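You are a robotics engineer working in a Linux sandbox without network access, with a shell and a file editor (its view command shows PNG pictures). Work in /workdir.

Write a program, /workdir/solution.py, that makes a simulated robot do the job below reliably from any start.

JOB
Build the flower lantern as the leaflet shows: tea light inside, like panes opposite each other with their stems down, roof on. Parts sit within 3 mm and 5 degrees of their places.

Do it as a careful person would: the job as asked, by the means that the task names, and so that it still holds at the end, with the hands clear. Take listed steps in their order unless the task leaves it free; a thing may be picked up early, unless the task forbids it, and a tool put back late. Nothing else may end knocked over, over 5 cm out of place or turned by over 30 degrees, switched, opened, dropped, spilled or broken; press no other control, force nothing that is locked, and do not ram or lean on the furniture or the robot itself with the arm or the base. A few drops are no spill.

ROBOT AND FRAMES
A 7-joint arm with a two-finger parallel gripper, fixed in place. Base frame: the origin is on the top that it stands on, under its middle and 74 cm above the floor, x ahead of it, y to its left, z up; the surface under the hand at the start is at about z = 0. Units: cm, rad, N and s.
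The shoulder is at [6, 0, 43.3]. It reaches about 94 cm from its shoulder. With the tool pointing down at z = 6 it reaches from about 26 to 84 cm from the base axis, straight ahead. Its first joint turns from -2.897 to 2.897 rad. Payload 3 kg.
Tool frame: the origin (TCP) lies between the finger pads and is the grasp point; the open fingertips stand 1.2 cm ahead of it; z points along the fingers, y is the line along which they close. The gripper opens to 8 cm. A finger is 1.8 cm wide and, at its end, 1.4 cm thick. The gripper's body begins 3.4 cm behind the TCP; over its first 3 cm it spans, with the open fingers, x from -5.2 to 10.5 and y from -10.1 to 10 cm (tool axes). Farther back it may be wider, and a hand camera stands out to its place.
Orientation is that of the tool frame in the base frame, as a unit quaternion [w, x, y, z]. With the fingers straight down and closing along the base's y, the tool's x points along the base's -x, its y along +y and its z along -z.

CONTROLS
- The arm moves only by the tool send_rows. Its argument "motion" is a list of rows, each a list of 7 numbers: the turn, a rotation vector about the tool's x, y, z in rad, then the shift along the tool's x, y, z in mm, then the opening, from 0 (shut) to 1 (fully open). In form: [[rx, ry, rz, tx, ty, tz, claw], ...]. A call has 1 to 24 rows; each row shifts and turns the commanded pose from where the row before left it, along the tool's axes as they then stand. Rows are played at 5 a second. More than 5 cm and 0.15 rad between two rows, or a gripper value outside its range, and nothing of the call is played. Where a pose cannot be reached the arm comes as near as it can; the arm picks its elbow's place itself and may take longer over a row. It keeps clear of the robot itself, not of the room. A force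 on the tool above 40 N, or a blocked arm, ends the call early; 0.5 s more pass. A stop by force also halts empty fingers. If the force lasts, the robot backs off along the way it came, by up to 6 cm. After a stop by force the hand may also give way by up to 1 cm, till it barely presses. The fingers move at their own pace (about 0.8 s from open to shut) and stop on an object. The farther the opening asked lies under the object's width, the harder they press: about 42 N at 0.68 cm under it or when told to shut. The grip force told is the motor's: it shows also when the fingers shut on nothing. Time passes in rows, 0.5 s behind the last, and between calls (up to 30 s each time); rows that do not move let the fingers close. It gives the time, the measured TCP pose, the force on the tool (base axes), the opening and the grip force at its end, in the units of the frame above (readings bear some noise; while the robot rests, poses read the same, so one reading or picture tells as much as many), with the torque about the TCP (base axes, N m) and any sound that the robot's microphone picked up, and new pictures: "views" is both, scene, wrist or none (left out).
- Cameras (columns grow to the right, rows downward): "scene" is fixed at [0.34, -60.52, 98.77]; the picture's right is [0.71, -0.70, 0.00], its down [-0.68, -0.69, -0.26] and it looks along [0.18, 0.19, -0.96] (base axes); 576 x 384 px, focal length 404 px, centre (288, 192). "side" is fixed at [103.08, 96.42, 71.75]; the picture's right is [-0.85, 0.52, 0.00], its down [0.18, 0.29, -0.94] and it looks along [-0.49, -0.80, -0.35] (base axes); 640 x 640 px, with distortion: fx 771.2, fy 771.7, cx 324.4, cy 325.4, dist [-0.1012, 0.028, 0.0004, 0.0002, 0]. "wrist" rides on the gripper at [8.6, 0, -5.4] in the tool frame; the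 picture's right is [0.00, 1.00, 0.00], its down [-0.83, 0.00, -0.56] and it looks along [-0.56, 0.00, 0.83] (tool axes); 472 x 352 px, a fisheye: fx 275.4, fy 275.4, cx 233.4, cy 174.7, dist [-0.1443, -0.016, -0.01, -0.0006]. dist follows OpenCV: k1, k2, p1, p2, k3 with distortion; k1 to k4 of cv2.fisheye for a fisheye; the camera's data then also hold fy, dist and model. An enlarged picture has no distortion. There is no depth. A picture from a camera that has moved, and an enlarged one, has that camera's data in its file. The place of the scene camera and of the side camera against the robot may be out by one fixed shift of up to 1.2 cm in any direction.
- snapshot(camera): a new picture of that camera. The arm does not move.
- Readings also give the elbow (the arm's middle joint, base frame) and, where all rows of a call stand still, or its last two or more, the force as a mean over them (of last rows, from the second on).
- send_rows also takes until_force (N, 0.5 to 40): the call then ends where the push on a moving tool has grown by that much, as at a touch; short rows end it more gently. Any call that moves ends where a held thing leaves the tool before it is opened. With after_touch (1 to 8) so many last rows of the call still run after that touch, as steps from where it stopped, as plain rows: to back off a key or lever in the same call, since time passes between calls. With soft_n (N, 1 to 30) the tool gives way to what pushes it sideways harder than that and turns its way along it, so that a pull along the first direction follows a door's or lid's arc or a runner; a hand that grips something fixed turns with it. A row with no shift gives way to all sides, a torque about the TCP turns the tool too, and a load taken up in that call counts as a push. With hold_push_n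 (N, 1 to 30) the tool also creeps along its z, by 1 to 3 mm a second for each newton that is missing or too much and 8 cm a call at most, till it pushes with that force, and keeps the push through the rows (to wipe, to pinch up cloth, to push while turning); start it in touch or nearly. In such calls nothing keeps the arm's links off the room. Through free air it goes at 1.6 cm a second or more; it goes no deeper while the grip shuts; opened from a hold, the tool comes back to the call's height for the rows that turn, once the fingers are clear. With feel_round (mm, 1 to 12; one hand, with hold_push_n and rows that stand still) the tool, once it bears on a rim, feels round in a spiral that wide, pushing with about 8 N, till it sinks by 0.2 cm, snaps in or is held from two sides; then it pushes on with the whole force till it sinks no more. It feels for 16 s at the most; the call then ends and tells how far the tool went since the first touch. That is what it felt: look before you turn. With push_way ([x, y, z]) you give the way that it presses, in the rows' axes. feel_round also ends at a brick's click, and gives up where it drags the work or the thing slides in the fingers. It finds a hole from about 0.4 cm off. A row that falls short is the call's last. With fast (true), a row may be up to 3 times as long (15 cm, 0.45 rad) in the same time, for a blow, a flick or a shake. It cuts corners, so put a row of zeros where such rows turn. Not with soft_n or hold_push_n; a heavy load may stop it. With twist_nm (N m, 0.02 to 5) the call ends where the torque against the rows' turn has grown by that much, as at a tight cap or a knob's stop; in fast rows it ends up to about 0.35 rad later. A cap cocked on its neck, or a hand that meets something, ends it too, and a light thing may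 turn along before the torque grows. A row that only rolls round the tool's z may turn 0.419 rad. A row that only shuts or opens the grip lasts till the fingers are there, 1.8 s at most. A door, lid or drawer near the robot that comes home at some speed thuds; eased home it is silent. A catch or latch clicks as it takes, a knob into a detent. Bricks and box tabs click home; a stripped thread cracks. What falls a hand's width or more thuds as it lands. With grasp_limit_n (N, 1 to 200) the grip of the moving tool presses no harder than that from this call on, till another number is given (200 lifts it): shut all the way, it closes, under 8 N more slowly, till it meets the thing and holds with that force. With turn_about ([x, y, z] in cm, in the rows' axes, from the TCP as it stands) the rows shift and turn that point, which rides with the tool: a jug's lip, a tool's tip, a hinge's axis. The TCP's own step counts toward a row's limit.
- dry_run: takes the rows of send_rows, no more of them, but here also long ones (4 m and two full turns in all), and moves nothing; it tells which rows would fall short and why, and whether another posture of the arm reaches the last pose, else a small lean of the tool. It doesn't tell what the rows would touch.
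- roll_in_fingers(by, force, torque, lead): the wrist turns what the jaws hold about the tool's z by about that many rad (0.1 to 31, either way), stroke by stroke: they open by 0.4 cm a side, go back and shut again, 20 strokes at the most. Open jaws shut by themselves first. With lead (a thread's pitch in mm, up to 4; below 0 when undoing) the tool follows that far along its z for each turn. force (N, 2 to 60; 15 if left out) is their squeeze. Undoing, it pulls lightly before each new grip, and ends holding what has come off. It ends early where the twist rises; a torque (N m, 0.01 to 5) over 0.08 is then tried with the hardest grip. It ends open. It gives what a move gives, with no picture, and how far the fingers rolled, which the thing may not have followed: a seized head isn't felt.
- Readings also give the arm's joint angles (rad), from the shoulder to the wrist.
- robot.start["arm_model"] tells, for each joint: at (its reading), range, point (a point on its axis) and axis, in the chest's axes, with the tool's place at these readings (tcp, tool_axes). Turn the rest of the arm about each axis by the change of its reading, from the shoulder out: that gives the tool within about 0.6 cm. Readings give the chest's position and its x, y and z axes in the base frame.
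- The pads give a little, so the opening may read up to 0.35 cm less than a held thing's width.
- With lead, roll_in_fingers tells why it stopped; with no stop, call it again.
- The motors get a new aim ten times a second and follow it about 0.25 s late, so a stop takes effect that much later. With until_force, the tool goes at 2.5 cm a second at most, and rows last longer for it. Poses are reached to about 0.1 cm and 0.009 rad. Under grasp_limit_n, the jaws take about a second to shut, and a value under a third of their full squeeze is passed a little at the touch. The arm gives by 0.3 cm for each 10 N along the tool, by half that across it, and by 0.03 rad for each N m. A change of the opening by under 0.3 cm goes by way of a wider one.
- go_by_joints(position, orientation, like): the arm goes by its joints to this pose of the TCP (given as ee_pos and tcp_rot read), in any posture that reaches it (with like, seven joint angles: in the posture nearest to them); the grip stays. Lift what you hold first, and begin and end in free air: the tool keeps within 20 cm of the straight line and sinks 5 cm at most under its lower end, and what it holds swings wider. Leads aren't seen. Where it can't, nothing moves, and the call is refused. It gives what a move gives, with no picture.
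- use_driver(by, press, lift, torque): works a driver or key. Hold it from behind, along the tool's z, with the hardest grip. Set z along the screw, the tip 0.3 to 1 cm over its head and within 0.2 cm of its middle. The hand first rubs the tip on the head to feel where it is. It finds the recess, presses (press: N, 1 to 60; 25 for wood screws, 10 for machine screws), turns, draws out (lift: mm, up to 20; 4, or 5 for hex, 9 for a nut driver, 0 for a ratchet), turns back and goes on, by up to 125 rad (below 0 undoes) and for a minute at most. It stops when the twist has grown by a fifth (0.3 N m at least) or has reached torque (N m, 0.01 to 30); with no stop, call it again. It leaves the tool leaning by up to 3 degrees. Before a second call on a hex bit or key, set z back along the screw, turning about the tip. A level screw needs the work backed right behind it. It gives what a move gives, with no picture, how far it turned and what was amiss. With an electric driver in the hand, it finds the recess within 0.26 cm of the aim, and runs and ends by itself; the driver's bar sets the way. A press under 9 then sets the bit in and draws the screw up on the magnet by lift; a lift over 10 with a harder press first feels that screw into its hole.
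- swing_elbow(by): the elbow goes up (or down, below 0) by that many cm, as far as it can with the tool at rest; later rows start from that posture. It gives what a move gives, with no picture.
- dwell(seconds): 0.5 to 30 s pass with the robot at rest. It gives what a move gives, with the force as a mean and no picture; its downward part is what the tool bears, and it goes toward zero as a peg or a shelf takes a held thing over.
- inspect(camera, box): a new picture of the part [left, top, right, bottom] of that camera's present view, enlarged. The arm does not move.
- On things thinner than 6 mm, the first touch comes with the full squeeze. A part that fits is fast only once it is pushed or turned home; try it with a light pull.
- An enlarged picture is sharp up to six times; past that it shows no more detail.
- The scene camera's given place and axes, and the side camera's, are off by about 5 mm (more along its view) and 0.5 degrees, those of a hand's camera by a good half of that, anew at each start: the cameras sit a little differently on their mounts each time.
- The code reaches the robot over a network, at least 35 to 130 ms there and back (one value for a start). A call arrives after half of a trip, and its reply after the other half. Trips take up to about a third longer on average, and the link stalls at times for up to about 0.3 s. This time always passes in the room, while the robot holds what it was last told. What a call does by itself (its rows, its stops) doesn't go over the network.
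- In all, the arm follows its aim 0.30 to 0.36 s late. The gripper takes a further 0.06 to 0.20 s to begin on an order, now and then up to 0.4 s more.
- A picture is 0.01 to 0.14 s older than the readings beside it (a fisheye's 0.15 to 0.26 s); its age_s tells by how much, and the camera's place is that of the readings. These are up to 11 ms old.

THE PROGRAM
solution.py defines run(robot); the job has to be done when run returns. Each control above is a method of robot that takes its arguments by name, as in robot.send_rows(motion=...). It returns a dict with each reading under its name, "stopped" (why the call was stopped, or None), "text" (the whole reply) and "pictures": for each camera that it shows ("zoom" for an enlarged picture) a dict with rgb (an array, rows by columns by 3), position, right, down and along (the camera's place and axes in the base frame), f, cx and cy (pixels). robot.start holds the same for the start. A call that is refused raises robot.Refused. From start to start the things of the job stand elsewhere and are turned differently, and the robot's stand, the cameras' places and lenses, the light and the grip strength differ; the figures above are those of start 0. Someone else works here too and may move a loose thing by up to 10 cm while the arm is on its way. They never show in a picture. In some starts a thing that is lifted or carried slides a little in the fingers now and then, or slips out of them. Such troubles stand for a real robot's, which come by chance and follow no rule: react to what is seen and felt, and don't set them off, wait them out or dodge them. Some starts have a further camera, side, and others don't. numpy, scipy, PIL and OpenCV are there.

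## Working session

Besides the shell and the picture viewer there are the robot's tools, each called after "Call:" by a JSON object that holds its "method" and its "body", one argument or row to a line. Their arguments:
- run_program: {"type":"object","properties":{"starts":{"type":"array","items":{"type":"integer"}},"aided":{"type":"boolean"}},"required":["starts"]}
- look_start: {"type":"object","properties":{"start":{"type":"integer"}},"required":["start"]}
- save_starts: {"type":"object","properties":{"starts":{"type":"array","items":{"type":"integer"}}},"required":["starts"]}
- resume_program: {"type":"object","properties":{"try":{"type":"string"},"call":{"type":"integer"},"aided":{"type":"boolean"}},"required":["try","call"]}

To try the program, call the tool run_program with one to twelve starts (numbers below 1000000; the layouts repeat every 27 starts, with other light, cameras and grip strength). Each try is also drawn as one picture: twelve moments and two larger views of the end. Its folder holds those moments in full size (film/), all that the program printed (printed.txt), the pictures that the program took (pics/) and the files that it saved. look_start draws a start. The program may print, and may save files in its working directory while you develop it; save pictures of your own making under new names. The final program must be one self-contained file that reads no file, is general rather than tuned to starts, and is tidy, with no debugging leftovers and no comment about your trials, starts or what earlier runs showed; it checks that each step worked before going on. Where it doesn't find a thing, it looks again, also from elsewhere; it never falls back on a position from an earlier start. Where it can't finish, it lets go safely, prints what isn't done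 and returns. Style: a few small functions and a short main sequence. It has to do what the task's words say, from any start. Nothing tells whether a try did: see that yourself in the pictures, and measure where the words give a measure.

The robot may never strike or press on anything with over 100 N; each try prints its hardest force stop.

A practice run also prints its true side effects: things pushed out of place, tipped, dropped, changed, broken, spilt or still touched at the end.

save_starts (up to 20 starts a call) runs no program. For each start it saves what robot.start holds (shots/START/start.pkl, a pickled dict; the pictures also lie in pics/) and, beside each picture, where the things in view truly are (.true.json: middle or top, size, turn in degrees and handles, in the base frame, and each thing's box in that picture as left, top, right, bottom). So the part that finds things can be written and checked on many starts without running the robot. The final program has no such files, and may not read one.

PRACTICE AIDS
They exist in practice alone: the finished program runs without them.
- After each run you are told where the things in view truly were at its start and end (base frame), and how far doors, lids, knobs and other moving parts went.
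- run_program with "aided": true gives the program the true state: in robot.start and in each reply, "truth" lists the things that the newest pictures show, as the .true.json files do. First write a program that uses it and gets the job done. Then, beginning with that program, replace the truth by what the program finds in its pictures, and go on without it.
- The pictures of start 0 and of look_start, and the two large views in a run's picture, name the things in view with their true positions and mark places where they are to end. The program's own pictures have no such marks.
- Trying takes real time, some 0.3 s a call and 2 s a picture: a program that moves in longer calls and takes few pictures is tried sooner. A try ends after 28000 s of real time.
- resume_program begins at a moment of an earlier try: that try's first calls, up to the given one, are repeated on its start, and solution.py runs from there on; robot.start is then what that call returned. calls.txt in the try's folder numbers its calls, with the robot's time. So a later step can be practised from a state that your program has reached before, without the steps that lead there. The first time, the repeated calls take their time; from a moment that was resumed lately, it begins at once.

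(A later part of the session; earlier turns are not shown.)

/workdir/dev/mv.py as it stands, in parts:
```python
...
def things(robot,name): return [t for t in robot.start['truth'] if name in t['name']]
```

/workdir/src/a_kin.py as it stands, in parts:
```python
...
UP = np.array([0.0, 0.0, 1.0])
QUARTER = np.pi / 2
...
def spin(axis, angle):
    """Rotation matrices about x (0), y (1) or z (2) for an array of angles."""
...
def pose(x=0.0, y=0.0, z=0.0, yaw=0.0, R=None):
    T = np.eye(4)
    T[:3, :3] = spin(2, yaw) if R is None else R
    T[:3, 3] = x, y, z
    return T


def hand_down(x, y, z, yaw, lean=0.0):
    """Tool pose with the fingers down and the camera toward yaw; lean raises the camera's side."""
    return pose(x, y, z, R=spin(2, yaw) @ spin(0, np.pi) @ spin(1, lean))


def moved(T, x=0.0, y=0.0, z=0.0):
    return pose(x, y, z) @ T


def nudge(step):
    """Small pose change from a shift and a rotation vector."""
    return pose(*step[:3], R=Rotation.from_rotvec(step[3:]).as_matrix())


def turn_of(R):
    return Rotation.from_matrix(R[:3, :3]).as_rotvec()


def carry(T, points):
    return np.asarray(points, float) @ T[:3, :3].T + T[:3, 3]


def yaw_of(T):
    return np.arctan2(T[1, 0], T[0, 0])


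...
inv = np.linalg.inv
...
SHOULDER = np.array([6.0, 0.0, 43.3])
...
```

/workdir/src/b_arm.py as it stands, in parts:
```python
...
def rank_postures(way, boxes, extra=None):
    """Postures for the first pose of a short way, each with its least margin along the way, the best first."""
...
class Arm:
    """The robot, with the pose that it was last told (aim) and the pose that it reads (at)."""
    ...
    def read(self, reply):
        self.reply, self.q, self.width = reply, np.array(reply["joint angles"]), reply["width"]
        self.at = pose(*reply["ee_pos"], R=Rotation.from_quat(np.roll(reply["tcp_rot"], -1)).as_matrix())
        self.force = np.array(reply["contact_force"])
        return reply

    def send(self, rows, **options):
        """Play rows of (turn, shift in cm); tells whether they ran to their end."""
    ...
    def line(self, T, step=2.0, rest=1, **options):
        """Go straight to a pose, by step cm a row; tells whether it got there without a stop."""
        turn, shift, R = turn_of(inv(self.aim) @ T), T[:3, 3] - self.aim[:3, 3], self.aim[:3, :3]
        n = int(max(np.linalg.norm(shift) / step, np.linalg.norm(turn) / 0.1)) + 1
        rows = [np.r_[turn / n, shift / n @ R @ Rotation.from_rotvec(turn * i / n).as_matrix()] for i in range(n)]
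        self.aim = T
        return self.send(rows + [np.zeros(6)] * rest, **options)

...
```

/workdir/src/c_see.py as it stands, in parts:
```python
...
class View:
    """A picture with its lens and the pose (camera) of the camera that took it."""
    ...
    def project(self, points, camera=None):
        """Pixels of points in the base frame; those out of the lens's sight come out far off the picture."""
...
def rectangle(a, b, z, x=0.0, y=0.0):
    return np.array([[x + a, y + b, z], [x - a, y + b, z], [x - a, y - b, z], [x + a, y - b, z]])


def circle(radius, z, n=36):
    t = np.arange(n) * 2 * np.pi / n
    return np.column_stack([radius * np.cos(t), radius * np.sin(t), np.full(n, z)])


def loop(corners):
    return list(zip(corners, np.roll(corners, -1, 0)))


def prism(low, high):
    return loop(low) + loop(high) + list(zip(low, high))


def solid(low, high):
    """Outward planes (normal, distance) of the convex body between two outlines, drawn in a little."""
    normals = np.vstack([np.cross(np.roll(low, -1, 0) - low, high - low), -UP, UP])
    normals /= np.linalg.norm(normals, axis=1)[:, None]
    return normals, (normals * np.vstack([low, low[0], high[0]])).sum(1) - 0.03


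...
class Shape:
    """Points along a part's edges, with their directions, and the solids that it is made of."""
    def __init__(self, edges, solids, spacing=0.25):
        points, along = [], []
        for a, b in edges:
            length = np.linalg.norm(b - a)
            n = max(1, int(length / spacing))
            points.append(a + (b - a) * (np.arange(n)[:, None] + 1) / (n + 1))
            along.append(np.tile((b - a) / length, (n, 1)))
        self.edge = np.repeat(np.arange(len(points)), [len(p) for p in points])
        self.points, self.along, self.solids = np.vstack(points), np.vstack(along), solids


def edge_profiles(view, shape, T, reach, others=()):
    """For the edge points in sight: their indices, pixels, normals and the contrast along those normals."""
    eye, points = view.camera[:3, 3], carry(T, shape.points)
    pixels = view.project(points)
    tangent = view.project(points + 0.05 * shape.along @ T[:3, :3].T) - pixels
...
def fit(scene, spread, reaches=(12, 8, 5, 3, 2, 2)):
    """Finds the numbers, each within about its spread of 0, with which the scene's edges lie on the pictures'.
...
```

View /workdir/dev/a.png

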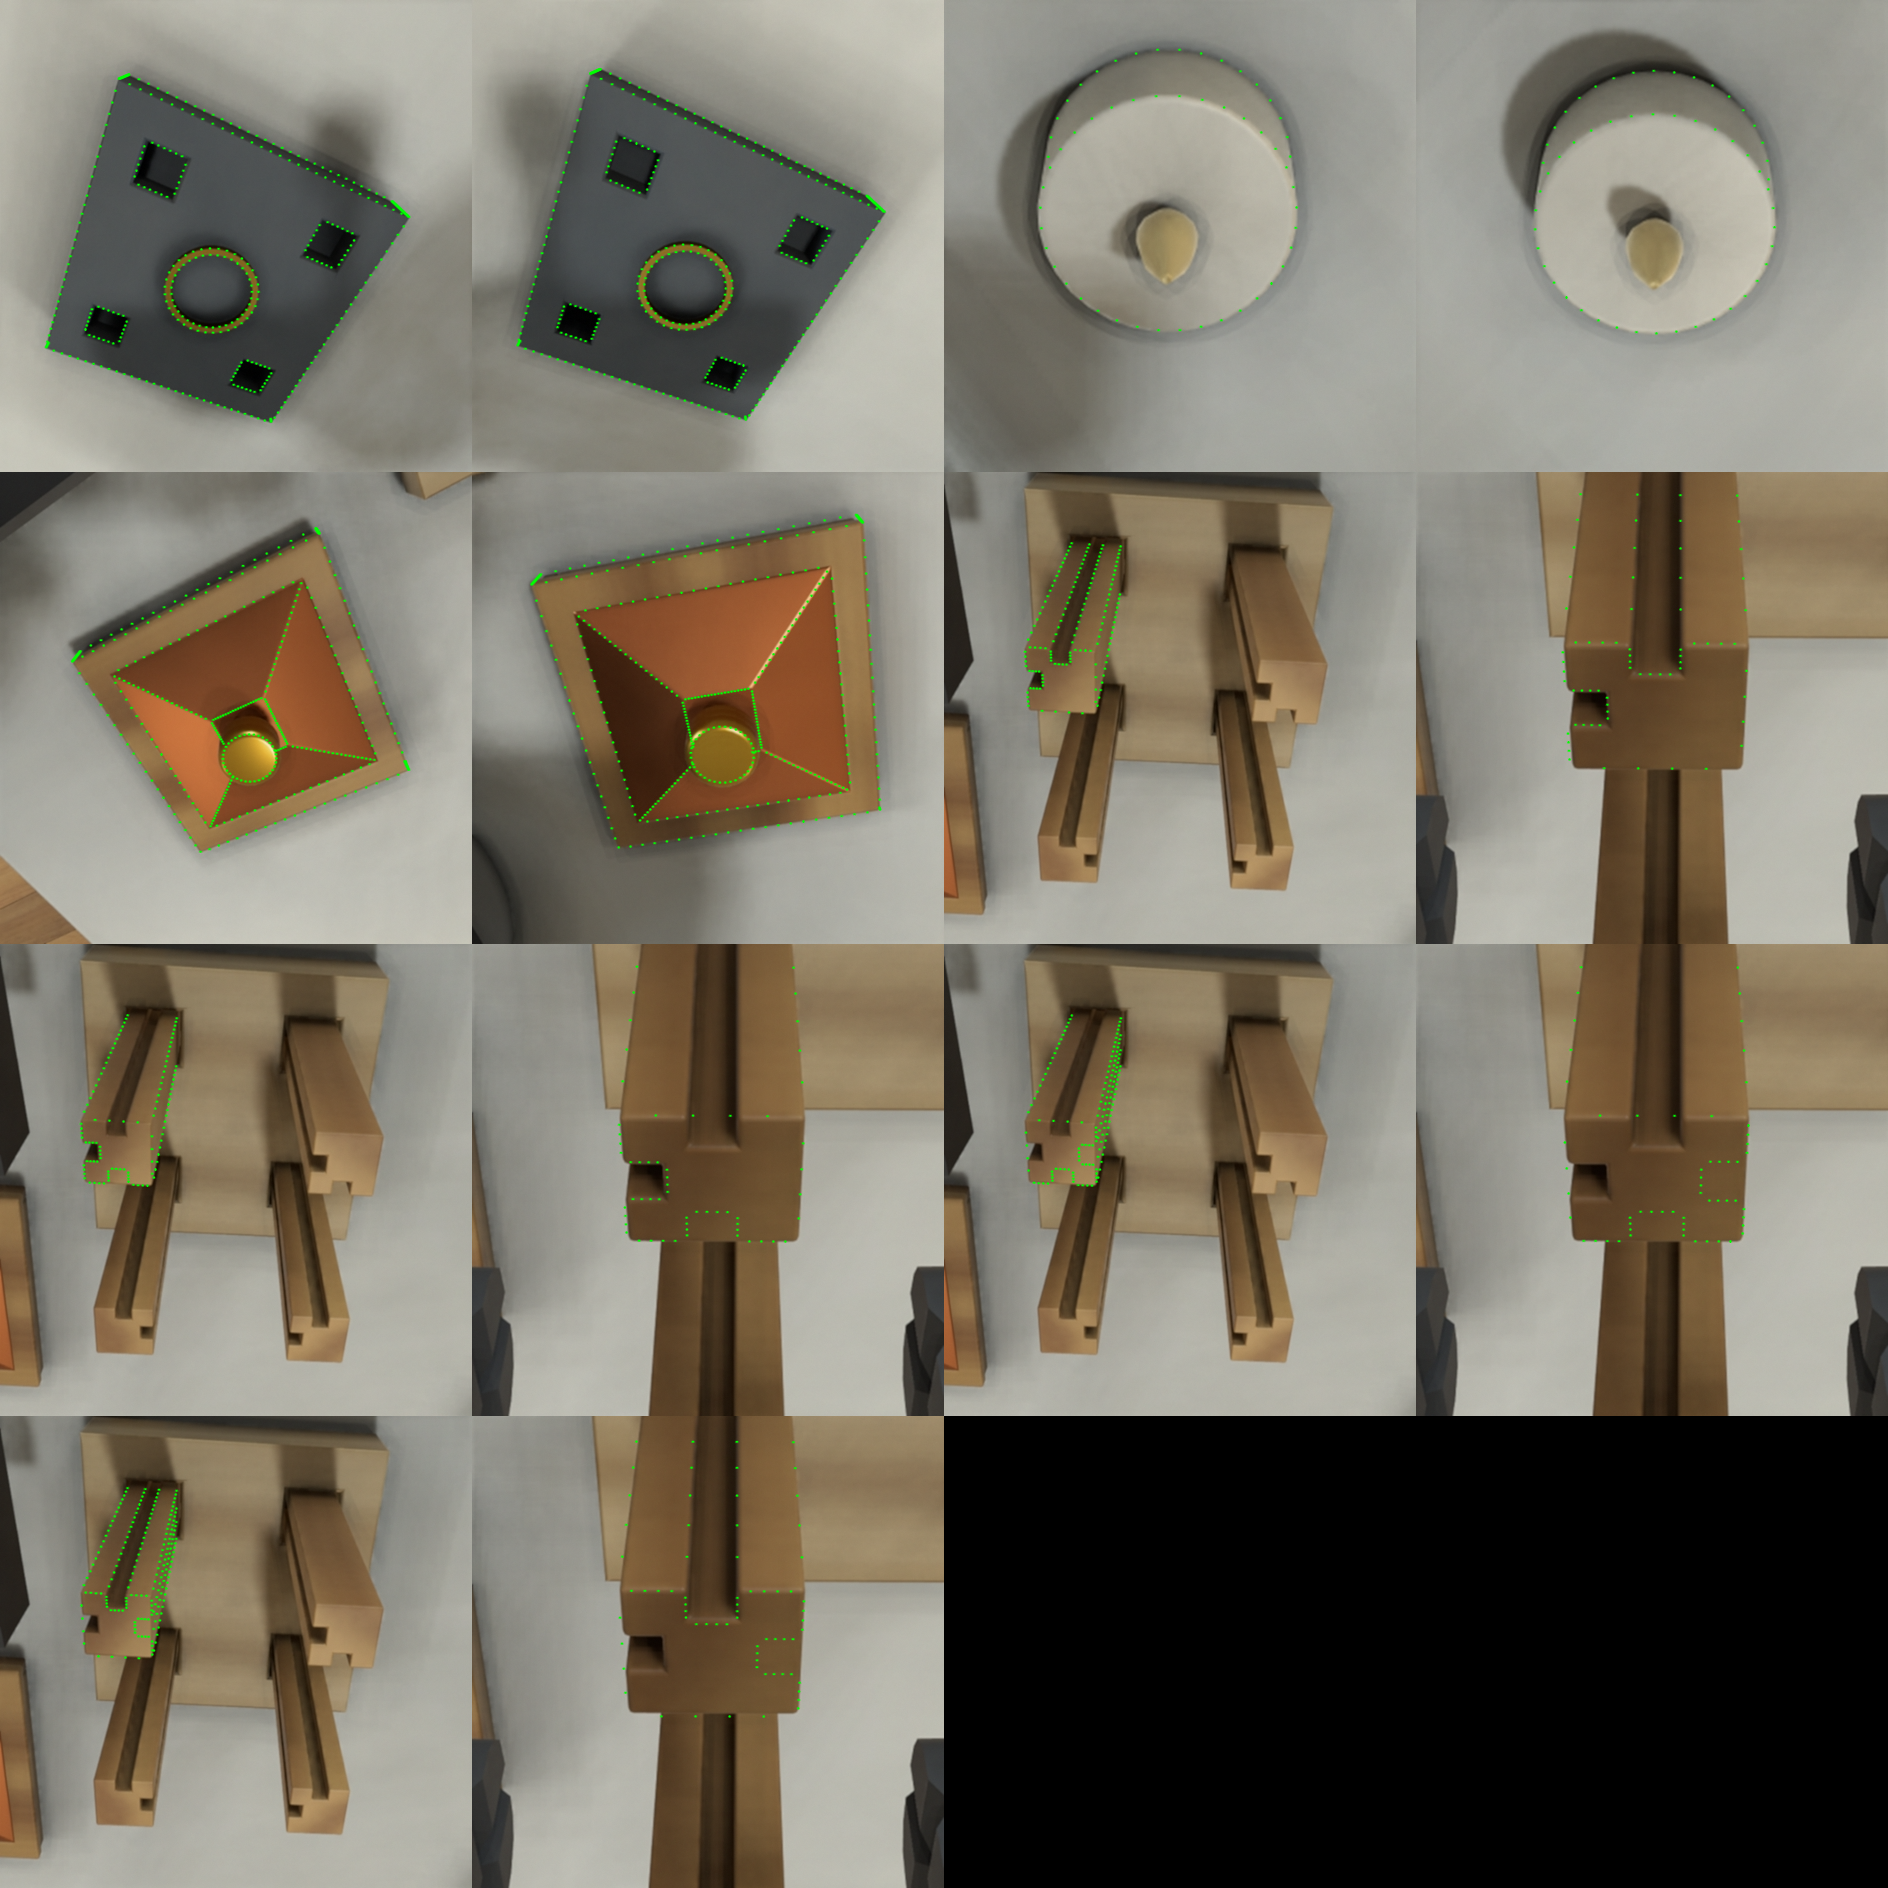

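```bash
cd /workdir; cat > src/d_kit.py <<'E'


# ---------------------------------------------------------------- the kit (cm; each frame is under its part's middle)

DECK, PITCH, SOCKET_FLOOR, POST_LENGTH, PANE_HEIGHT = 2.6, 4.2, 0.8, 12.3, 10.5
EAVES = SOCKET_FLOOR + POST_LENGTH


def block(a, b, top, bottom=0.0):
    return rectangle(a, b, bottom), rectangle(a, b, top)


def base_shape():
    edges = prism(*block(6.8, 6.8, DECK)) + loop(circle(2.28, 3.1)) + loop(circle(1.96, 3.1))
    for x, y, _ in rectangle(PITCH, PITCH, 0):
        edges += loop(rectangle(0.925, 0.925, DECK - 0.1, x, y))
    return Shape(edges, [solid(*block(6.8, 6.8, DECK - 0.1))])


def light_shape():
    low, high = circle(1.89, 0, 60), circle(1.88, 1.81, 60)
    return Shape(loop(low) + loop(high), [solid(low[::3], high[::3]), solid(circle(0.5, 1.8, 8), circle(0.3, 3.8, 8))])


def post_shape():
    """A square post with a groove in its +x face and one in its +y face."""
    h, g, d = 0.89, 0.25, 0.48
    outline = np.array([(h, h), (g, h), (g, d), (-g, d), (-g, h), (-h, h), (-h, -h), (h, -h), (h, -g), (d, -g), (d, g), (h, g)])
    low, high = (np.column_stack([outline, np.full(12, z)]) for z in (0.0, POST_LENGTH))
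    ribs = Shape([(a, b) for a, b in zip(low, high) if np.abs(a).max() == h], [], 0.4)
    return Shape(loop(low) + loop(high), [solid(*block(h, h, POST_LENGTH))], 0.1).joined(ribs)


def pane_shape():
    body = block(3.65, 0.2, PANE_HEIGHT)
    return Shape(loop(body[0]) + loop(body[1]), [solid(*body)], 0.08).joined(Shape(list(zip(*body)), [], 0.2))


def roof_shape():
    frame, hood = block(5.87, 5.87, 1.58), (rectangle(4.68, 4.68, 1.58), rectangle(1.29, 1.29, 3.07))
    return Shape(prism(*frame) + prism(*hood), [solid(*frame), solid(*hood), solid(circle(1.25, 3.1, 12), circle(1.25, 5.6, 12))])


def block_shape(a, b, top, bottom=0.0):
    return Shape(prism(*block(a, b, top, bottom)), [solid(*block(a, b, top, bottom))], 0.3)


class Kind:
    """A sort of thing: its shape, the box round it, and for a part how it is gripped."""

    def __init__(self, name, shape, half, turns, width=0.0, grip_height=0.0, yaws=0, leans=(0.0,)):
        self.name, self.shape, self.half, self.turns, self.width = name, shape, np.array(half), turns, width
        self.grips = [(hand_down(0, 0, grip_height + 0.35 * abs(lean), k * 2 * np.pi / yaws, lean), abs(lean))
                      for k in range(yaws) for lean in leans]

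    def spheres(self):
        """Spheres that cover it, in its own frame."""
        radius = max(min(self.half), 0.6) if max(self.half) < 3 else 1.0
        grid = [np.linspace(-h, h, int(h / 0.9) + 1) for h in np.maximum(self.half - 0.6 * radius, 0)]
        centres = np.stack(np.meshgrid(*grid), -1).reshape(-1, 3) + self.half[2] * UP
        return np.column_stack([centres, np.full(len(centres), radius)])


BASE = Kind("base", base_shape(), (6.8, 6.8, 1.55), 4)
HOLDER = Kind("post holder", block_shape(5.6, 5.6, 3.0), (5.6, 5.6, 1.5), 4)
RACK = Kind("pane rack", block_shape(5.0, 8.5, 3.0), (5.0, 8.5, 1.5), 2)
LEAFLET = Kind("leaflet", block_shape(21, 15, 0.0, -0.3), (21, 9.65, 13.25), 1)
LIGHT = Kind("tea light", light_shape(), (1.9, 1.9, 1.9), 12, 3.8, 1.9, 12, (0, 0.3, -0.3, 0.6, -0.6))
POST = Kind("post", post_shape(), (0.9, 0.9, POST_LENGTH / 2), 1, 1.8, POST_LENGTH - 1.1, 4, (0, -0.17, 0.17, -0.33))
PANE = Kind("pane", pane_shape(), (3.65, 0.2, PANE_HEIGHT / 2), 2, 0.4, PANE_HEIGHT - 0.9, 2, (0, -0.2, 0.2))
ROOF = Kind("roof", roof_shape(), (5.9, 5.9, 2.8), 4, 2.5, 4.7, 12, (0, -0.2, 0.2))


class Thing:
    def __init__(self, kind, place):
        self.kind, self.place = kind, place

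    def boxes(self):
        if self.kind is LEAFLET:
            board = self.place @ pose(0, -9.65, 0, R=spin(0, np.pi / 3)) @ pose(0, 15.2, -1.5)
            return [(board, np.array([21.5, 15.7, 2.0])), (self.place @ pose(0, 4, 9), np.array([21, 5.7, 9]))]
        if self.kind is ROOF:
            return [(self.place @ pose(z=1.1), np.array([5.9, 5.9, 1.1])), (self.place @ pose(z=2.8), np.array([1.5, 1.5, 2.8]))]
        return [(self.place @ pose(z=self.kind.half[2]), self.kind.half)]

    def corners(self):
        return carry(self.place, np.vstack(block(*self.kind.half[:2], 2 * self.kind.half[2])))
E
python3 - <<'E'
import re
s=open('/workdir/src/c_see.py').read()
s=s.replace("""        self.edge = np.repeat(np.arange(len(points)), [len(p) for p in points])
        self.points, self.along, self.solids = np.vstack(points), np.vstack(along), solids
""","""        self.points, self.along, self.solids = np.vstack(points), np.vstack(along), solids

    def joined(self, other):
        self.points, self.along = np.vstack([self.points, other.points]), np.vstack([self.along, other.along])
        self.solids = self.solids + other.solids
        return self
""")
open('/workdir/src/c_see.py','w').write(s)
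E
cat > dev/spy.py <<'E'


import pickle, time, traceback
np.set_printoptions(precision=3,suppress=True,linewidth=200)
LOG=[]
class Spy:
    def __init__(s,r): s.r=r; s.start=r.start; s.Refused=r.Refused; s.n=0; s.truth=r.start.get('truth'); s.last=r.start
    def __getattr__(s,name):
        f=getattr(s.r,name)
        def call(**kw):
            s.n+=1
            try: r=f(**kw)
            except s.Refused as e:
                print('  ',s.n,name,'REFUSED',e); raise
            if r.get('truth'): s.truth=r['truth']
            for c,p in r.get('pictures',{}).items():
                LOG.append(dict(n=s.n,name=c,pic=p,ee=s.last['ee_pos'],rot=s.last['tcp_rot'],truth=r.get('truth'),kw=kw,width=s.last['width']))
            if name=='dry_run' and 'fall short' in r['text']: print('  ',s.n,'dry',r['text'][:150])
            if 'ee_pos' in r:
                s.last=r
                extra={k:v for k,v in r.items() if k not in ('text','truth','pictures','time_s','ee_pos','tcp_rot','contact_force','wrist_torque','width','grip_force','joint angles','elbow','chest position','chest axes','stopped') and 'allow' not in k}
                F=extra.pop('mean force',r['contact_force'])
                print('  ',s.n,name[:4],r['time_s'],r['ee_pos'],'F',np.round(F,1),'T',r['wrist_torque'],'w',r['width'],r['grip_force'],*(('q',np.array(r['joint angles']).round(2),'dq %.2f'%np.abs(np.array(kw['like'])-r['joint angles']).max()) if 'like' in kw else ()),r['stopped'] or '',extra or '')
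            return r
        return call
def tpose(t): return pose(*t['centre'][:2],t['foot_top_z'][0],np.radians(t['yaw']))
def show(T): return f"{T[:3,3].round(2)} yaw {np.degrees(yaw_of(T)):.1f} up {T[:2,2].round(3)}"
E
cat > dev/x2.py <<'E'

NOMINAL_MOUNT = pose(8.6, 0, -5.4, R=spin(1, -0.5964) @ spin(2, QUARTER))
RISE = 3.5

def finger_shape(width):
    y = width / 2
    return Shape([(np.zeros(3), UP * 0.01)], [solid(rectangle(1.0, 1.6, -3.4, 0, s * (y + 1.6)), rectangle(1.0, 0.8, 1.3, 0, s * (y + 0.75))) for s in (1, -1)])

class Job:
    def __init__(self, robot):
        self.robot, self.arm, self.mount, self.things, self.held = robot, Arm(robot), NOMINAL_MOUNT, [], None

    def boxes(self, *skip):
        return [b for t in self.things if t is not self.held and t not in skip for b in t.boxes()]

    def riders(self, kind=None, in_hand=None, opening=None):
        y = (self.arm.opening if opening is None else opening) / 2
        out = [[0, s * (y + dy), z, r] for s in (1, -1) for dy, z, r in ((0.7, 0.4, 0.95), (1.3, -2.0, 1.3))]
        if kind is None and self.held is not None:
            kind, in_hand = self.held.kind, self.in_hand
        if kind is not None:
            s = kind.spheres()
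            out += list(np.column_stack([carry(in_hand, s[:, :3]), s[:, 3]]))
        return np.array(out)

    def best(self, way, boxes, riders, near):
        q, margin = rank_postures(way, boxes, riders)
        if not len(q): return -9, None
        score = np.minimum(margin, 0.2) + 0.1 * np.minimum(margin, 0.6) - 0.015 * np.linalg.norm(q - near, axis=1) - 9 * (margin < 0.02)
        return score.max(), q[score.argmax()]

    def travel(self, q):
        self.arm.travel(q, self.boxes(), self.riders())

    def view_from(self, point, distance, yaws, leans=(0, -0.3)):
        options = []
        for yaw in yaws:
            for lean in leans:
                T = hand_down(0, 0, 0, yaw, lean)
                T[:3, 3] = point - carry(T @ self.mount, [0, -0.1 * distance, distance])
                score, q = self.best([T], self.boxes(), self.riders(), self.arm.q)
                options.append((score - 0.05 * abs(lean), q))
        self.travel(max(options, key=lambda o: o[0])[1])
        self.arm.read(self.robot.dwell(seconds=0.5))

    def picture(self, points=None):
        wide = View(self.robot.start["pictures"]["wrist"], self.arm.at @ self.mount)
        if points is None:
            return View(self.robot.snapshot(camera="wrist")["pictures"]["wrist"], wide.camera)
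        px = wide.project(points)
        box = np.r_[np.clip(px.min(0) - 8, 0, wide.size - 40), np.clip(px.max(0) + 8, 40, wide.size)]
        return View(self.robot.inspect(camera="wrist", box=[int(b) for b in box])["pictures"]["zoom"], wide.camera)

    def hiders(self, *skip):
        return [(t.kind.shape, t.place) for t in self.things if t not in skip and t.kind is not LEAFLET] + [(finger_shape(self.arm.width), self.arm.at)]

    def refine(self, thing, views, spread, pivot=None, start=None, reaches=(12, 8, 5, 3, 2, 2), skip=()):
        start = thing.place if start is None else start
        pivot = start if pivot is None else pivot
        free, others = np.flatnonzero(spread), self.hiders(thing, *skip)
        def place(x):
            step = np.zeros(6); step[free] = x
            return pivot @ nudge(step) @ inv(pivot) @ start
        x, share = fit(lambda x: [(v, v.camera, thing.kind.shape, place(x), others) for v in views], np.array(spread)[free], reaches)
        return place(x), share

    def calibrate(self):
        base, shots = self.base, []
        first = yaw_of(self.arm.at)
        for k in range(3):
            self.view_from(base.place[:3, 3] + 2 * UP, 22, [first + k * 2.09 + d for d in (0, .3, -.3)], (0, -0.2, 0.2))
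            shots.append((self.picture(base.corners()), self.arm.at, self.hiders(base)))
        def scene(x): return [(v, T @ NOMINAL_MOUNT @ nudge(x[:6]), BASE.shape, base.place @ pose(x[6], x[7], 0, x[8]), o) for v, T, o in shots]
        x, share = fit(scene, [.3] * 3 + [.006] * 3 + [.3, .3, .03], (16, 12, 8, 5, 3, 2, 2))
        self.mount, base.place = NOMINAL_MOUNT @ nudge(x[:6]), base.place @ pose(x[6], x[7], 0, x[8])
        print("calib", x, share, show(base.place))

    def install(self, part, seats, entry):
        arm, kind = self.arm, part.kind
        opening = kind.width + (2.2 if kind is LIGHT else 1.6)
        picks = []
        for grip, lean in kind.grips:
            T = part.place @ grip
            score, q = self.best([moved(T, z=RISE), T], self.boxes(part), self.riders(opening=opening), arm.q)
            if score > -1: picks.append((score - 0.25 * lean, grip, q))
        plans = []
        for score, grip, q in sorted(picks, key=lambda p: -p[0])[:6]:
            for seat in seats:
                T = seat @ grip
                s2, q2 = self.best([moved(T, z=entry + 2), moved(T, z=entry / 2), T], self.boxes(part), self.riders(opening=kind.width)[2:0], q)
                plans.append((score + s2, grip, q, seat, q2))
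        score, grip, q, seat, q2 = max(plans, key=lambda p: p[0])
        print("PLAN", kind.name, score, "lean", np.arccos(min(1,-grip[2, 2])).round(2), show(seat))
        arm.grip(opening)
        self.travel(q)
        arm.line(moved(part.place @ grip, z=RISE))
        part.place, share = self.refine(part, [self.picture(part.corners())], [.2, .2, 0.01, .003, .003, 0 if kind is LIGHT else .03])
        print("hover fit", show(part.place), share)
        arm.line(moved(part.place @ grip, z=RISE - 1), step=1)
        arm.line(part.place @ grip, step=0.6, until_force=8)
        print("grip miss", (inv(part.place @ grip) @ arm.at)[:3, 3], turn_of(inv(part.place @ grip) @ arm.at))
        arm.grip(0); arm.send([np.zeros(6)] * 3)
        self.held, self.in_hand = part, inv(arm.at) @ part.place
        arm.line(moved(arm.aim, z=RISE), step=0.7)
        self.see_held()
        self.travel(q2)
        arm.line(moved(seat, z=entry + 1.0) @ inv(self.in_hand))
        self.see_held()
        if kind is PANE:
            posts = sorted((t for t in self.things if t.kind is POST), key=lambda t: np.linalg.norm(t.place[:2, 3] - seat[:2, 3]))[:2]
            v = self.picture(np.vstack([t.corners()[4:] for t in posts]))
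            for t in posts:
                P, share = self.refine(t, [v], [.02, .02, 0.01, .01, .01, .02], reaches=(8, 5, 3, 2)); print("post", show(P), share, "top", carry(inv(seat) @ P, [0, 0, POST_LENGTH]))
        for n, (dx, dy) in enumerate([(0, 0), (0, 0), (.07, 0), (-.07, 0), (0, .07), (0, -.07)]):
            goal = moved(seat @ pose(dx, dy), z=entry + 0.3)
            arm.line(goal @ inv(self.in_hand), step=0.5)
            for _ in range(5):
                miss = goal[:3, 3] - (arm.at @ self.in_hand)[:3, 3]
                print("miss", miss, turn_of(inv(goal) @ arm.at @ self.in_hand))
                if np.linalg.norm(miss[:2]) < 0.025: break
                arm.line(moved(arm.aim, *(0.8 * miss * [1, 1, 0])))
            ok = arm.line(moved(arm.aim, z=-min(0.9, entry + 0.45)), step=0.1, until_force=4, rest=2)
            print("entry", ok, show(inv(seat) @ arm.at @ self.in_hand))
            if ok:
                left = (inv(seat) @ arm.at @ self.in_hand)[2, 3]
                if left > 1: arm.line(moved(arm.aim, z=-left + .5), step=0.5, until_force=8, rest=2)
                print("deep", show(inv(seat) @ arm.at @ self.in_hand))
                arm.line(moved(arm.aim, z=-1), step=0.1, until_force=5, rest=2)
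                print("end", show(inv(seat) @ arm.at @ self.in_hand))
            if (inv(seat) @ arm.at @ self.in_hand)[2, 3] < entry - 0.3: break
        self.picture()
        arm.grip(kind.width + 1.2)
        self.held, part.place = None, seat
        arm.line(moved(arm.aim, z=RISE + 1), step=1)
        part.place, share = self.refine(part, [self.picture(part.corners())], [.1, .1, .2, .02, .02, 0 if kind is LIGHT else .03])
        print("RESULT", kind.name, show(inv(seat) @ part.place), share)
        return seat

    def see_held(self):
        part = self.held
        part.place = self.arm.at @ self.in_hand
        P, share = self.refine(part, [self.picture(part.corners())], [.1, .05, .1, .01, .03, .02], pivot=self.arm.at)
        D = inv(part.place) @ P
        print("held", D[:3, 3], turn_of(D), share)
        part.place, self.in_hand = P, inv(self.arm.at) @ P

def main(robot):
    job = Job(robot)
    job.arm.line(moved(job.arm.aim, z=10)); robot.snapshot(camera='scene')
    names = {'base': BASE, 'light': LIGHT, 'grooved': POST, 'n pane': PANE, 'y pane': PANE, 'roof': ROOF, 'leaflet': LEAFLET, 'post holder': HOLDER, 'pane holder': RACK}
    T = robot.start['truth'] + [t for t in robot.truth if t['name'] not in [u['name'] for u in robot.start['truth']]]
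    for t in T:
        th = Thing(next(k for n, k in names.items() if n in t['name']), tpose(t)); th.name = t['name']; job.things.append(th)
    print([t.name for t in job.things])
    get = lambda n: [t for t in job.things if n in t.name]
    job.base = get('base')[0]
    job.calibrate()
    B = job.base.place
    job.install(get('light')[0], [B @ pose(z=DECK, yaw=k * np.pi / 6) for k in range(12)], 0.5)
    sockets = [B @ pose(yaw=k * QUARTER) @ pose(-PITCH, -PITCH, SOCKET_FLOOR) for k in range(4)]
    for p in sorted(get('grooved'), key=lambda t: -np.linalg.norm(t.place[:2, 3] - SHOULDER[:2])):
        s = job.install(p, sockets, DECK - SOCKET_FLOOR); sockets = [x for x in sockets if x is not s]
    for p, k in zip(get('fern') + get('daisy'), (0, 2, 1, 3)):
        job.install(p, [B @ pose(yaw=k * QUARTER) @ pose(0, -PITCH, DECK, f) for f in (0, np.pi)], EAVES - DECK)
    job.install(get('roof')[0], [B @ pose(z=EAVES - 0.8, yaw=k * QUARTER) for k in range(4)], 0.8)

def run(robot):
    try: main(Spy(robot))
    except Exception: print(traceback.format_exc())
    finally: pickle.dump(LOG,open('log.pkl','wb'))
    print(' \n'*700)
E
cat src/a_kin.py src/b_arm.py src/c_see.py src/d_kit.py dev/spy.py dev/x2.py > solution.py; python3 -c "
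import solution as s; print(s.NOMINAL_MOUNT.round(3), [len(k.shape.points) for k in (s.BASE,s.LIGHT,s.POST,s.PANE,s.ROOF)],[len(k.spheres()) for k in (s.LIGHT,s.POST,s.PANE,s.ROOF)])"
```

```text
[[ 0.    -0.827 -0.562  8.6  ]
 [ 1.     0.     0.     0.   ]
 [ 0.    -0.562  0.827 -5.4  ]
 [ 0.     0.     0.     1.   ]] [656, 120, 408, 592, 660] [1, 7, 24, 108]
```

Call:
{"method": "run_program", "body": {
  "starts": [0],
  "aided": true
}}

```text
start 0: the program ran to its end; ended at 132 s after 98 calls; force stops 0; side effects: none; picture: runs/006_start0/film.png
truly, at the start (base frame, cm): slate lantern base middle [20.1, -41.1, 1.6], turned -77.0 degrees; battery tea light middle [33.1, -41.4, 1.9], turned 162.0 degrees; grooved post middle [24.5, -19.2, 7.2], turned -100.0 degrees; grooved post middle [30.4, -20.3, 7.2], turned -10.0 degrees; grooved post middle [23.4, -25.1, 7.2], turned -10.0 degrees; grooved post middle [29.3, -26.2, 7.2], turned 80.0 degrees; fern pane middle [22.0, -65.1, 6.1], turned -76.0 degrees; daisy pane middle [26.3, -64.0, 6.1], turned -76.0 degrees; fern pane middle [30.5, -62.9, 6.1], turned -76.0 degrees; daisy pane middle [34.8, -61.8, 6.1], turned -76.0 degrees; lantern roof middle [25.3, -3.8, 2.8], turned -67.0 degrees; lantern leaflet middle [54.0, -40.2, 13.3], turned -84.0 degrees; post holder middle [26.9, -22.7, 1.5], turned -100.0 degrees
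truly, at the end (base frame, cm): slate lantern base middle [20.1, -41.1, 1.6], turned -77.0 degrees; battery tea light middle [20.2, -41.0, 4.5], turned 163.0 degrees; grooved post middle [24.5, -19.2, 7.2], turned -100.0 degrees; grooved post middle [15.1, -38.0, 7.1], turned -77.0 degrees; grooved post middle [23.4, -25.1, 7.2], turned -10.0 degrees; grooved post middle [25.2, -44.3, 7.1], turned 102.0 degrees; fern pane middle [22.0, -65.1, 6.1], turned -76.0 degrees; daisy pane middle [26.3, -64.0, 6.1], turned -76.0 degrees; fern pane middle [30.5, -62.9, 6.1], turned -76.0 degrees; daisy pane middle [34.8, -61.8, 6.1], turned -76.0 degrees; lantern roof middle [25.3, -3.8, 2.8], turned -67.0 degrees; pane holder middle [28.4, -63.5, 1.5], turned -76.0 degrees
]
  File "solution.py", line 655, in install
    self.travel(q)
    ~~~~~~~~~~~^^^
  File "solution.py", line 593, in travel
    self.arm.travel(q, self.boxes(), self.riders())
    ~~~~~~~~~~~~~~~^^^^^^^^^^^^^^^^^^^^^^^^^^^^^^^^
  File "solution.py", line 291, in travel
    self.by_joints(via)
    ~~~~~~~~~~~~~~^^^^^
  File "solution.py", line 283, in by_joints
    self.read(self.robot.go_by_joints(position=T[:3, 3].tolist(), like=[float(v) for v in q],
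              ~~~~~~~~~~~~~~~~~~~~~~~^^^^^^^^^^^^^^^^^^^^^^^^^^^^^^^^^^^^^^^^^^^^^^^^^^^^^^^^
                                      orientation=np.roll(Rotation.from_matrix(T[:3, :3]).as_quat(), 1).tolist()))
                                      ^^^^^^^^^^^^^^^^^^^^^^^^^^^^^^^^^^^^^^^^^^^^^^^^^^^^^^^^^^^^^^^^^^^^^^^^^^^
  File "solution.py", line 545, in call
    try: r=f(**kw)
           ~^^^^^^
           ~~~~~~~~~~~~^^
Refused: it found no way there; nothing moved
```

```bash
cd /workdir; grep -v '^ *$' runs/006*/printed.txt | grep -v ' go_b \| dwel ' | cut -c1-200 | head -120
```

```text
   1 send 2.2 [40.19, -26.27, 36.48] F [ 0.4  0.  -1. ] T [0.0, -0.03, -0.03] w 7.99 0.1  
['slate lantern base', 'battery tea light', 'grooved post', 'grooved post', 'grooved post', 'grooved post', 'fern pane', 'daisy pane', 'fern pane', 'daisy pane', 'lantern roof', 'lantern leaflet', 'po
calib [ 0.071 -0.137  0.138 -0.003  0.001 -0.     0.002  0.007 -0.003] 0.9442498683929443 [ 20.11 -41.1    0.  ] yaw -77.2 up [0. 0.]
PLAN tea light 0.27051394443196713 lean 0.0 [ 20.11 -41.1    2.6 ] yaw 162.8 up [0. 0.]
   15 send 24.8 [19.88, -41.96, 16.1] F [0.  0.1 0.2] T [0.04, -0.02, -0.02] w 6.0 0.0  
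   17 send 27.5 [33.13, -41.45, 5.42] F [-0.   0.2  0. ] T [0.01, 0.0, -0.01] w 6.0 0.1  
hover fit [ 33.11 -41.44   0.  ] yaw 162.0 up [0. 0.] 0.4266691505908966
   19 send 28.9 [33.08, -41.48, 4.37] F [ 0.  -0.2 -0.1] T [0.03, -0.03, -0.02] w 6.0 0.1  
   20 send 30.8 [33.21, -41.45, 1.92] F [-0.3  0.2  0. ] T [-0.01, 0.02, -0.01] w 6.0 0.0  
grip miss [-0.078  0.066 -0.02 ] [-0.004  0.002  0.003]
   21 send 32.1 [33.21, -41.45, 1.91] F [0.1 0.  0.1] T [-0.02, 0.0, 0.0] w 3.63 42.3  
   22 send 33.5 [33.21, -41.45, 1.91] F [-0.1 -0.   0.2] T [0.02, -0.01, 0.01] w 3.63 42.4  
   23 send 35.6 [33.01, -41.51, 5.38] F [0.3 0.1 0.8] T [0.0, -0.04, -0.01] w 3.63 42.0  
held [-0.024 -0.015  0.025] [-0.003 -0.002 -0.   ] 0.5123238563537598
   27 send 39.5 [20.16, -41.08, 5.94] F [-0.9  0.6  0.6] T [0.02, 0.02, -0.01] w 3.63 41.8  
held [ 0.008 -0.009  0.001] [-0.    -0.001 -0.   ] 0.4469698369503021
   29 send 40.9 [20.23, -41.11, 5.19] F [ 0.5 -0.4  0. ] T [0.03, -0.02, -0.02] w 3.63 41.9  
miss [-0.046 -0.008  0.094] [0.003 0.    0.003]
   30 send 42.0 [20.23, -41.11, 5.2] F [-0.6  0.2 -0.2] T [-0.02, -0.02, -0.01] w 3.63 41.9  
miss [-0.046 -0.008  0.084] [0.003 0.    0.003]
   31 send 43.1 [20.09, -41.09, 5.18] F [ 0.6 -1.   0.5] T [0.01, 0.02, -0.04] w 3.63 41.7  
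miss [ 0.094 -0.028  0.104] [0.003 0.    0.003]
   32 send 44.2 [20.12, -41.2, 5.17] F [ 0.5 -0.3  0.6] T [-0.01, -0.02, 0.0] w 3.63 42.2  
miss [0.064 0.082 0.114] [0.003 0.    0.003]
   33 send 45.3 [20.22, -41.11, 5.18] F [ 0.5 -0.1 -1.6] T [0.0, -0.01, -0.02] w 3.63 42.1  
miss [-0.036 -0.008  0.104] [0.003 0.    0.003]
   34 send 46.4 [20.22, -41.11, 5.17] F [-1.   0.3  0.5] T [0.0, 0.0, 0.02] w 3.63 42.3  
   35 send 48.9 [20.26, -41.14, 4.52] F [0.2 0.6 0.2] T [0.02, -0.01, -0.01] w 3.63 41.9 stopped in row 10: the force on the tool changed by as much as was asked; the commanded pose now lies on the ro
entry False [-0.08 -0.    0.04] yaw 0.2 up [ 0.    -0.003]
   37 send 50.7 [20.26, -41.14, 4.51] F [ 0.1 -0.1  0.2] T [-0.01, -0.02, 0.01] w 5.01 0.0  
   38 send 52.6 [20.18, -41.08, 9.09] F [ 0.1 -0.6 -0.3] T [-0.04, -0.01, 0.02] w 5.01 0.0  
RESULT tea light [-0.02 -0.07  0.08] yaw 0.0 up [ 0.006 -0.004] 0.695710301399231
PLAN post 0.3263981356523691 lean 0.0 [ 25.13 -44.27   0.8 ] yaw 102.8 up [0. 0.]
   40 send 55.3 [20.18, -41.08, 9.07] F [0.  0.4 0.2] T [0.0, -0.03, 0.0] w 3.41 0.2  
   43 send 60.0 [29.28, -26.22, 15.69] F [0.1 0.1 0.2] T [-0.01, -0.01, -0.01] w 3.41 0.1  
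hover fit [ 29.34 -26.2    1.  ] yaw 80.1 up [ 0. -0.] 0.6796188950538635
   45 send 61.4 [29.34, -26.26, 14.8] F [ 0.6 -0.2  0.4] T [0.01, -0.01, 0.02] w 3.41 0.0  
   46 send 63.3 [29.29, -26.17, 12.13] F [-0.8  0.1  0.9] T [0.02, 0.01, -0.04] w 3.41 0.0  
grip miss [0.053 0.025 0.07 ] [ 0.002 -0.004  0.004]
   47 send 64.6 [29.3, -26.18, 12.12] F [ 0.   0.2 -0. ] T [0.01, -0.01, -0.01] w 1.76 41.7  
   48 send 65.9 [29.3, -26.18, 12.12] F [ 0.  -0.2 -0.1] T [0.01, 0.0, -0.05] w 1.76 41.7  
   49 send 67.9 [29.29, -26.24, 15.78] F [-0.4  0.1 -0.8] T [0.0, -0.01, 0.05] w 1.76 41.9  
held [0.045 0.023 0.022] [ 0.006 -0.004 -0.002] 0.8244126439094543
   52 send 71.0 [25.09, -44.31, 14.64] F [ 0.5  0.  -0.5] T [0.0, 0.01, 0.0] w 1.76 42.2  
held [-0.007  0.005 -0.015] [ 0.002  0.001 -0.001] 0.8844064474105835
   54 send 72.4 [25.04, -44.27, 14.01] F [0.8 0.6 0.7] T [-0.01, 0.0, 0.03] w 1.76 41.9  
miss [ 0.014 -0.036  0.003] [ 0.002 -0.004 -0.005]
   55 send 73.5 [25.0, -44.34, 13.99] F [ 0.2 -0.7  0.4] T [-0.04, -0.03, -0.02] w 1.76 42.8  
miss [0.054 0.034 0.023] [ 0.002 -0.004 -0.005]
   56 send 74.6 [25.05, -44.27, 14.0] F [0.2 0.3 0.3] T [0.01, -0.02, 0.01] w 1.76 41.4  
miss [ 0.004 -0.036  0.013] [ 0.002 -0.004 -0.005]
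   57 send 75.7 [25.05, -44.27, 14.0] F [-0.9 -0.1 -1.5] T [-0.02, 0.02, 0.0] w 1.76 42.2  
miss [ 0.004 -0.036  0.013] [ 0.002 -0.004 -0.005]
   58 send 76.8 [25.05, -44.42, 13.97] F [-0.9 -0.2 -0.7] T [-0.03, -0.03, 0.01] w 1.76 42.0  
miss [0.004 0.114 0.043] [ 0.002 -0.004 -0.005]
   59 send 77.9 [25.05, -44.26, 14.04] F [-0.9 -0.8 -0.1] T [-0.01, 0.0, -0.02] w 1.76 41.9  
   60 send 81.0 [25.09, -44.22, 13.05] F [ 0.2 -1.1  0.2] T [-0.13, -0.05, -0.01] w 1.76 41.7  
entry True [ 0.03 -0.05  1.14] yaw -0.3 up [ 0.    -0.002]
   61 send 82.5 [25.09, -44.25, 12.44] F [ 0.1 -1.2 -0.2] T [-0.07, -0.01, 0.0] w 1.76 42.0  
deep [ 0.02 -0.04  0.53] yaw -0.3 up [-0.002 -0.002]
   62 send 84.8 [25.12, -44.28, 12.0] F [ 0.2 -0.3  0.8] T [-0.01, 0.03, 0.03] w 1.76 42.1 stopped in row 9: the force on the tool changed by as much as was asked; the commanded pose now lies on the r
end [ 0.01 -0.05  0.09] yaw -0.3 up [-0.004 -0.004]
   64 send 86.0 [25.07, -44.32, 11.98] F [-0.2  0.3  0.3] T [-0.01, -0.02, 0.0] w 2.98 0.1  
   65 send 87.8 [25.01, -44.18, 16.47] F [-0.6 -1.   0.7] T [0.04, -0.01, 0.01] w 2.98 0.0  
RESULT post [-0.  -0.   0.1] yaw -0.4 up [-0.001 -0.003] 0.8933683037757874
PLAN post 0.4201760354829376 lean 0.0 [ 15.08 -37.94   0.8 ] yaw -77.2 up [0. 0.]
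   67 send 90.5 [25.02, -44.18, 16.46] F [ 0.2 -0.1 -0.1] T [-0.04, 0.02, 0.01] w 3.36 0.0  
   71 send 97.3 [30.39, -20.38, 15.7] F [-0.2 -0.   0.1] T [-0.01, 0.01, -0.01] w 3.36 0.0  
hover fit [ 30.42 -20.3    1.  ] yaw -10.4 up [-0. -0.] 0.7424445748329163
   73 send 98.7 [30.39, -20.25, 14.73] F [-0.3 -0.5  0.5] T [-0.02, -0.04, -0.03] w 3.36 0.0  
   74 send 100.6 [30.42, -20.3, 12.13] F [ 0.4 -0.5  0.2] T [0.03, -0.02, -0.03] w 3.36 0.0  
grip miss [0.006 0.007 0.07 ] [-0.002 -0.004  0.001]
   75 send 101.9 [30.42, -20.3, 12.13] F [-0.  -0.2  0.1] T [-0.01, -0.02, 0.02] w 1.79 41.9  
   76 send 103.2 [30.42, -20.3, 12.13] F [-0.3  0.   0. ] T [0.01, -0.01, 0.0] w 1.79 41.8  
   77 send 105.3 [30.34, -20.24, 15.64] F [ 0.1 -0.8 -1.3] T [-0.03, 0.03, 0.03] w 1.79 41.8  
held [-0.111  0.001 -0.025] [ 0.001  0.012 -0.   ] 0.875357985496521
   81 send 111.2 [15.09, -38.03, 14.77] F [ 0.  -0.5 -0.2] T [0.02, -0.01, 0.0] w 1.79 42.4  
held [ 0.045 -0.    -0.016] [ 0.002 -0.004 -0.001] 0.781670093536377
   83 send 112.6 [15.08, -38.01, 14.01] F [-1.  -0.6  0.1] T [-0.01, 0.0, -0.01] w 1.79 42.4  
miss [0.067 0.108 0.061] [-0.004  0.001  0.001]
   84 send 113.7 [15.15, -37.96, 14.13] F [ 0.  -0.6 -0.8] T [0.01, 0.0, -0.03] w 1.79 42.3  
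miss [ 0.011  0.076 -0.059] [-0.005 -0.     0.001]
   85 send 114.8 [15.15, -37.81, 14.12] F [ 0.4 -0.6 -0.1] T [-0.01, 0.02, -0.02] w 1.79 42.3  
miss [ 0.011 -0.074 -0.049] [-0.005 -0.     0.001]
   86 send 115.9 [15.15, -37.81, 14.12] F [-0.1 -0.3 -0.7] T [-0.02, -0.02, -0.03] w 1.79 42.1  
miss [ 0.011 -0.074 -0.049] [-0.005 -0.     0.001]
   87 send 117.0 [15.18, -37.91, 14.08] F [ 0.  -0.3 -1.6] T [0.01, 0.02, -0.02] w 1.79 41.9  
miss [-0.019  0.026 -0.009] [-0.005 -0.     0.001]
   88 send 118.1 [15.18, -37.91, 14.09] F [-0.6 -1.1  0. ] T [0.0, -0.01, 0.0] w 1.79 41.8  
   89 send 121.2 [15.16, -37.92, 13.28] F [ 0.   0.1 -0.3] T [0.01, 0.01, 0.0] w 1.79 42.2  
entry True [ 0.03 -0.01  1.31] yaw 0.1 up [-0.     0.005]
   90 send 122.7 [15.14, -37.94, 12.43] F [-0.3 -0.1 -0.5] T [-0.03, 0.0, -0.01] w 1.79 41.9  
deep [ 0.05 -0.03  0.46] yaw 0.1 up [-0.     0.005]
   91 send 124.5 [15.1, -37.92, 12.05] F [0.6 0.2 0.6] T [-0.04, -0.02, -0.05] w 1.79 42.4 stopped in row 6: the force on the tool changed by as much as was asked; the commanded pose now lies on the r
end [ 0.01 -0.05  0.08] yaw 0.1 up [0.001 0.004]
   93 send 126.3 [15.1, -37.92, 12.05] F [ 0.1  0.1 -0.1] T [-0.03, 0.0, 0.04] w 2.97 0.0  
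   94 send 128.2 [15.2, -37.86, 16.55] F [-0.4  0.  -0.3] T [-0.03, -0.03, 0.01] w 2.97 0.0  
RESULT post [0.   0.   0.07] yaw -0.4 up [ 0.003 -0.004] 0.662129819393158
PLAN post 0.3635859802386695 lean 0.0 [ 16.94 -46.13   0.8 ] yaw 12.8 up [0. 0.]
   96 send 130.7 [15.2, -37.87, 16.55] F [0.1 0.1 0.1] T [-0.01, 0.03, 0.01] w 3.36 0.0  
   98 go_by_joints REFUSED it found no way there; nothing moved
Traceback (most recent call last):
  File "solution.py", line 728, in run
    try: main(Spy(robot))
         ~~~~^^^^^^^^^^^^
  File "solution.py", line 722, in main
    s = job.install(p, sockets, DECK - SOCKET_FLOOR); sockets = [x for x in sockets if x is not s]
  File "solution.py", line 655, in install
    self.travel(q)
    ~~~~~~~~~~~^^^
  File "solution.py", line 593, in travel
    self.arm.travel(q, self.boxes(), self.riders())
    ~~~~~~~~~~~~~~~^^^^^^^^^^^^^^^^^^^^^^^^^^^^^^^^
  File "solution.py", line 291, in travel
    self.by_joints(via)
    ~~~~~~~~~~~~~~^^^^^
  File "solution.py", line 283, in by_joints
    self.read(self.robot.go_by_joints(position=T[:3, 3].tolist(), like=[float(v) for v in q],
              ~~~~~~~~~~~~~~~~~~~~~~~^^^^^^^^^^^^^^^^^^^^^^^^^^^^^^^^^^^^^^^^^^^^^^^^^^^^^^^^
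```

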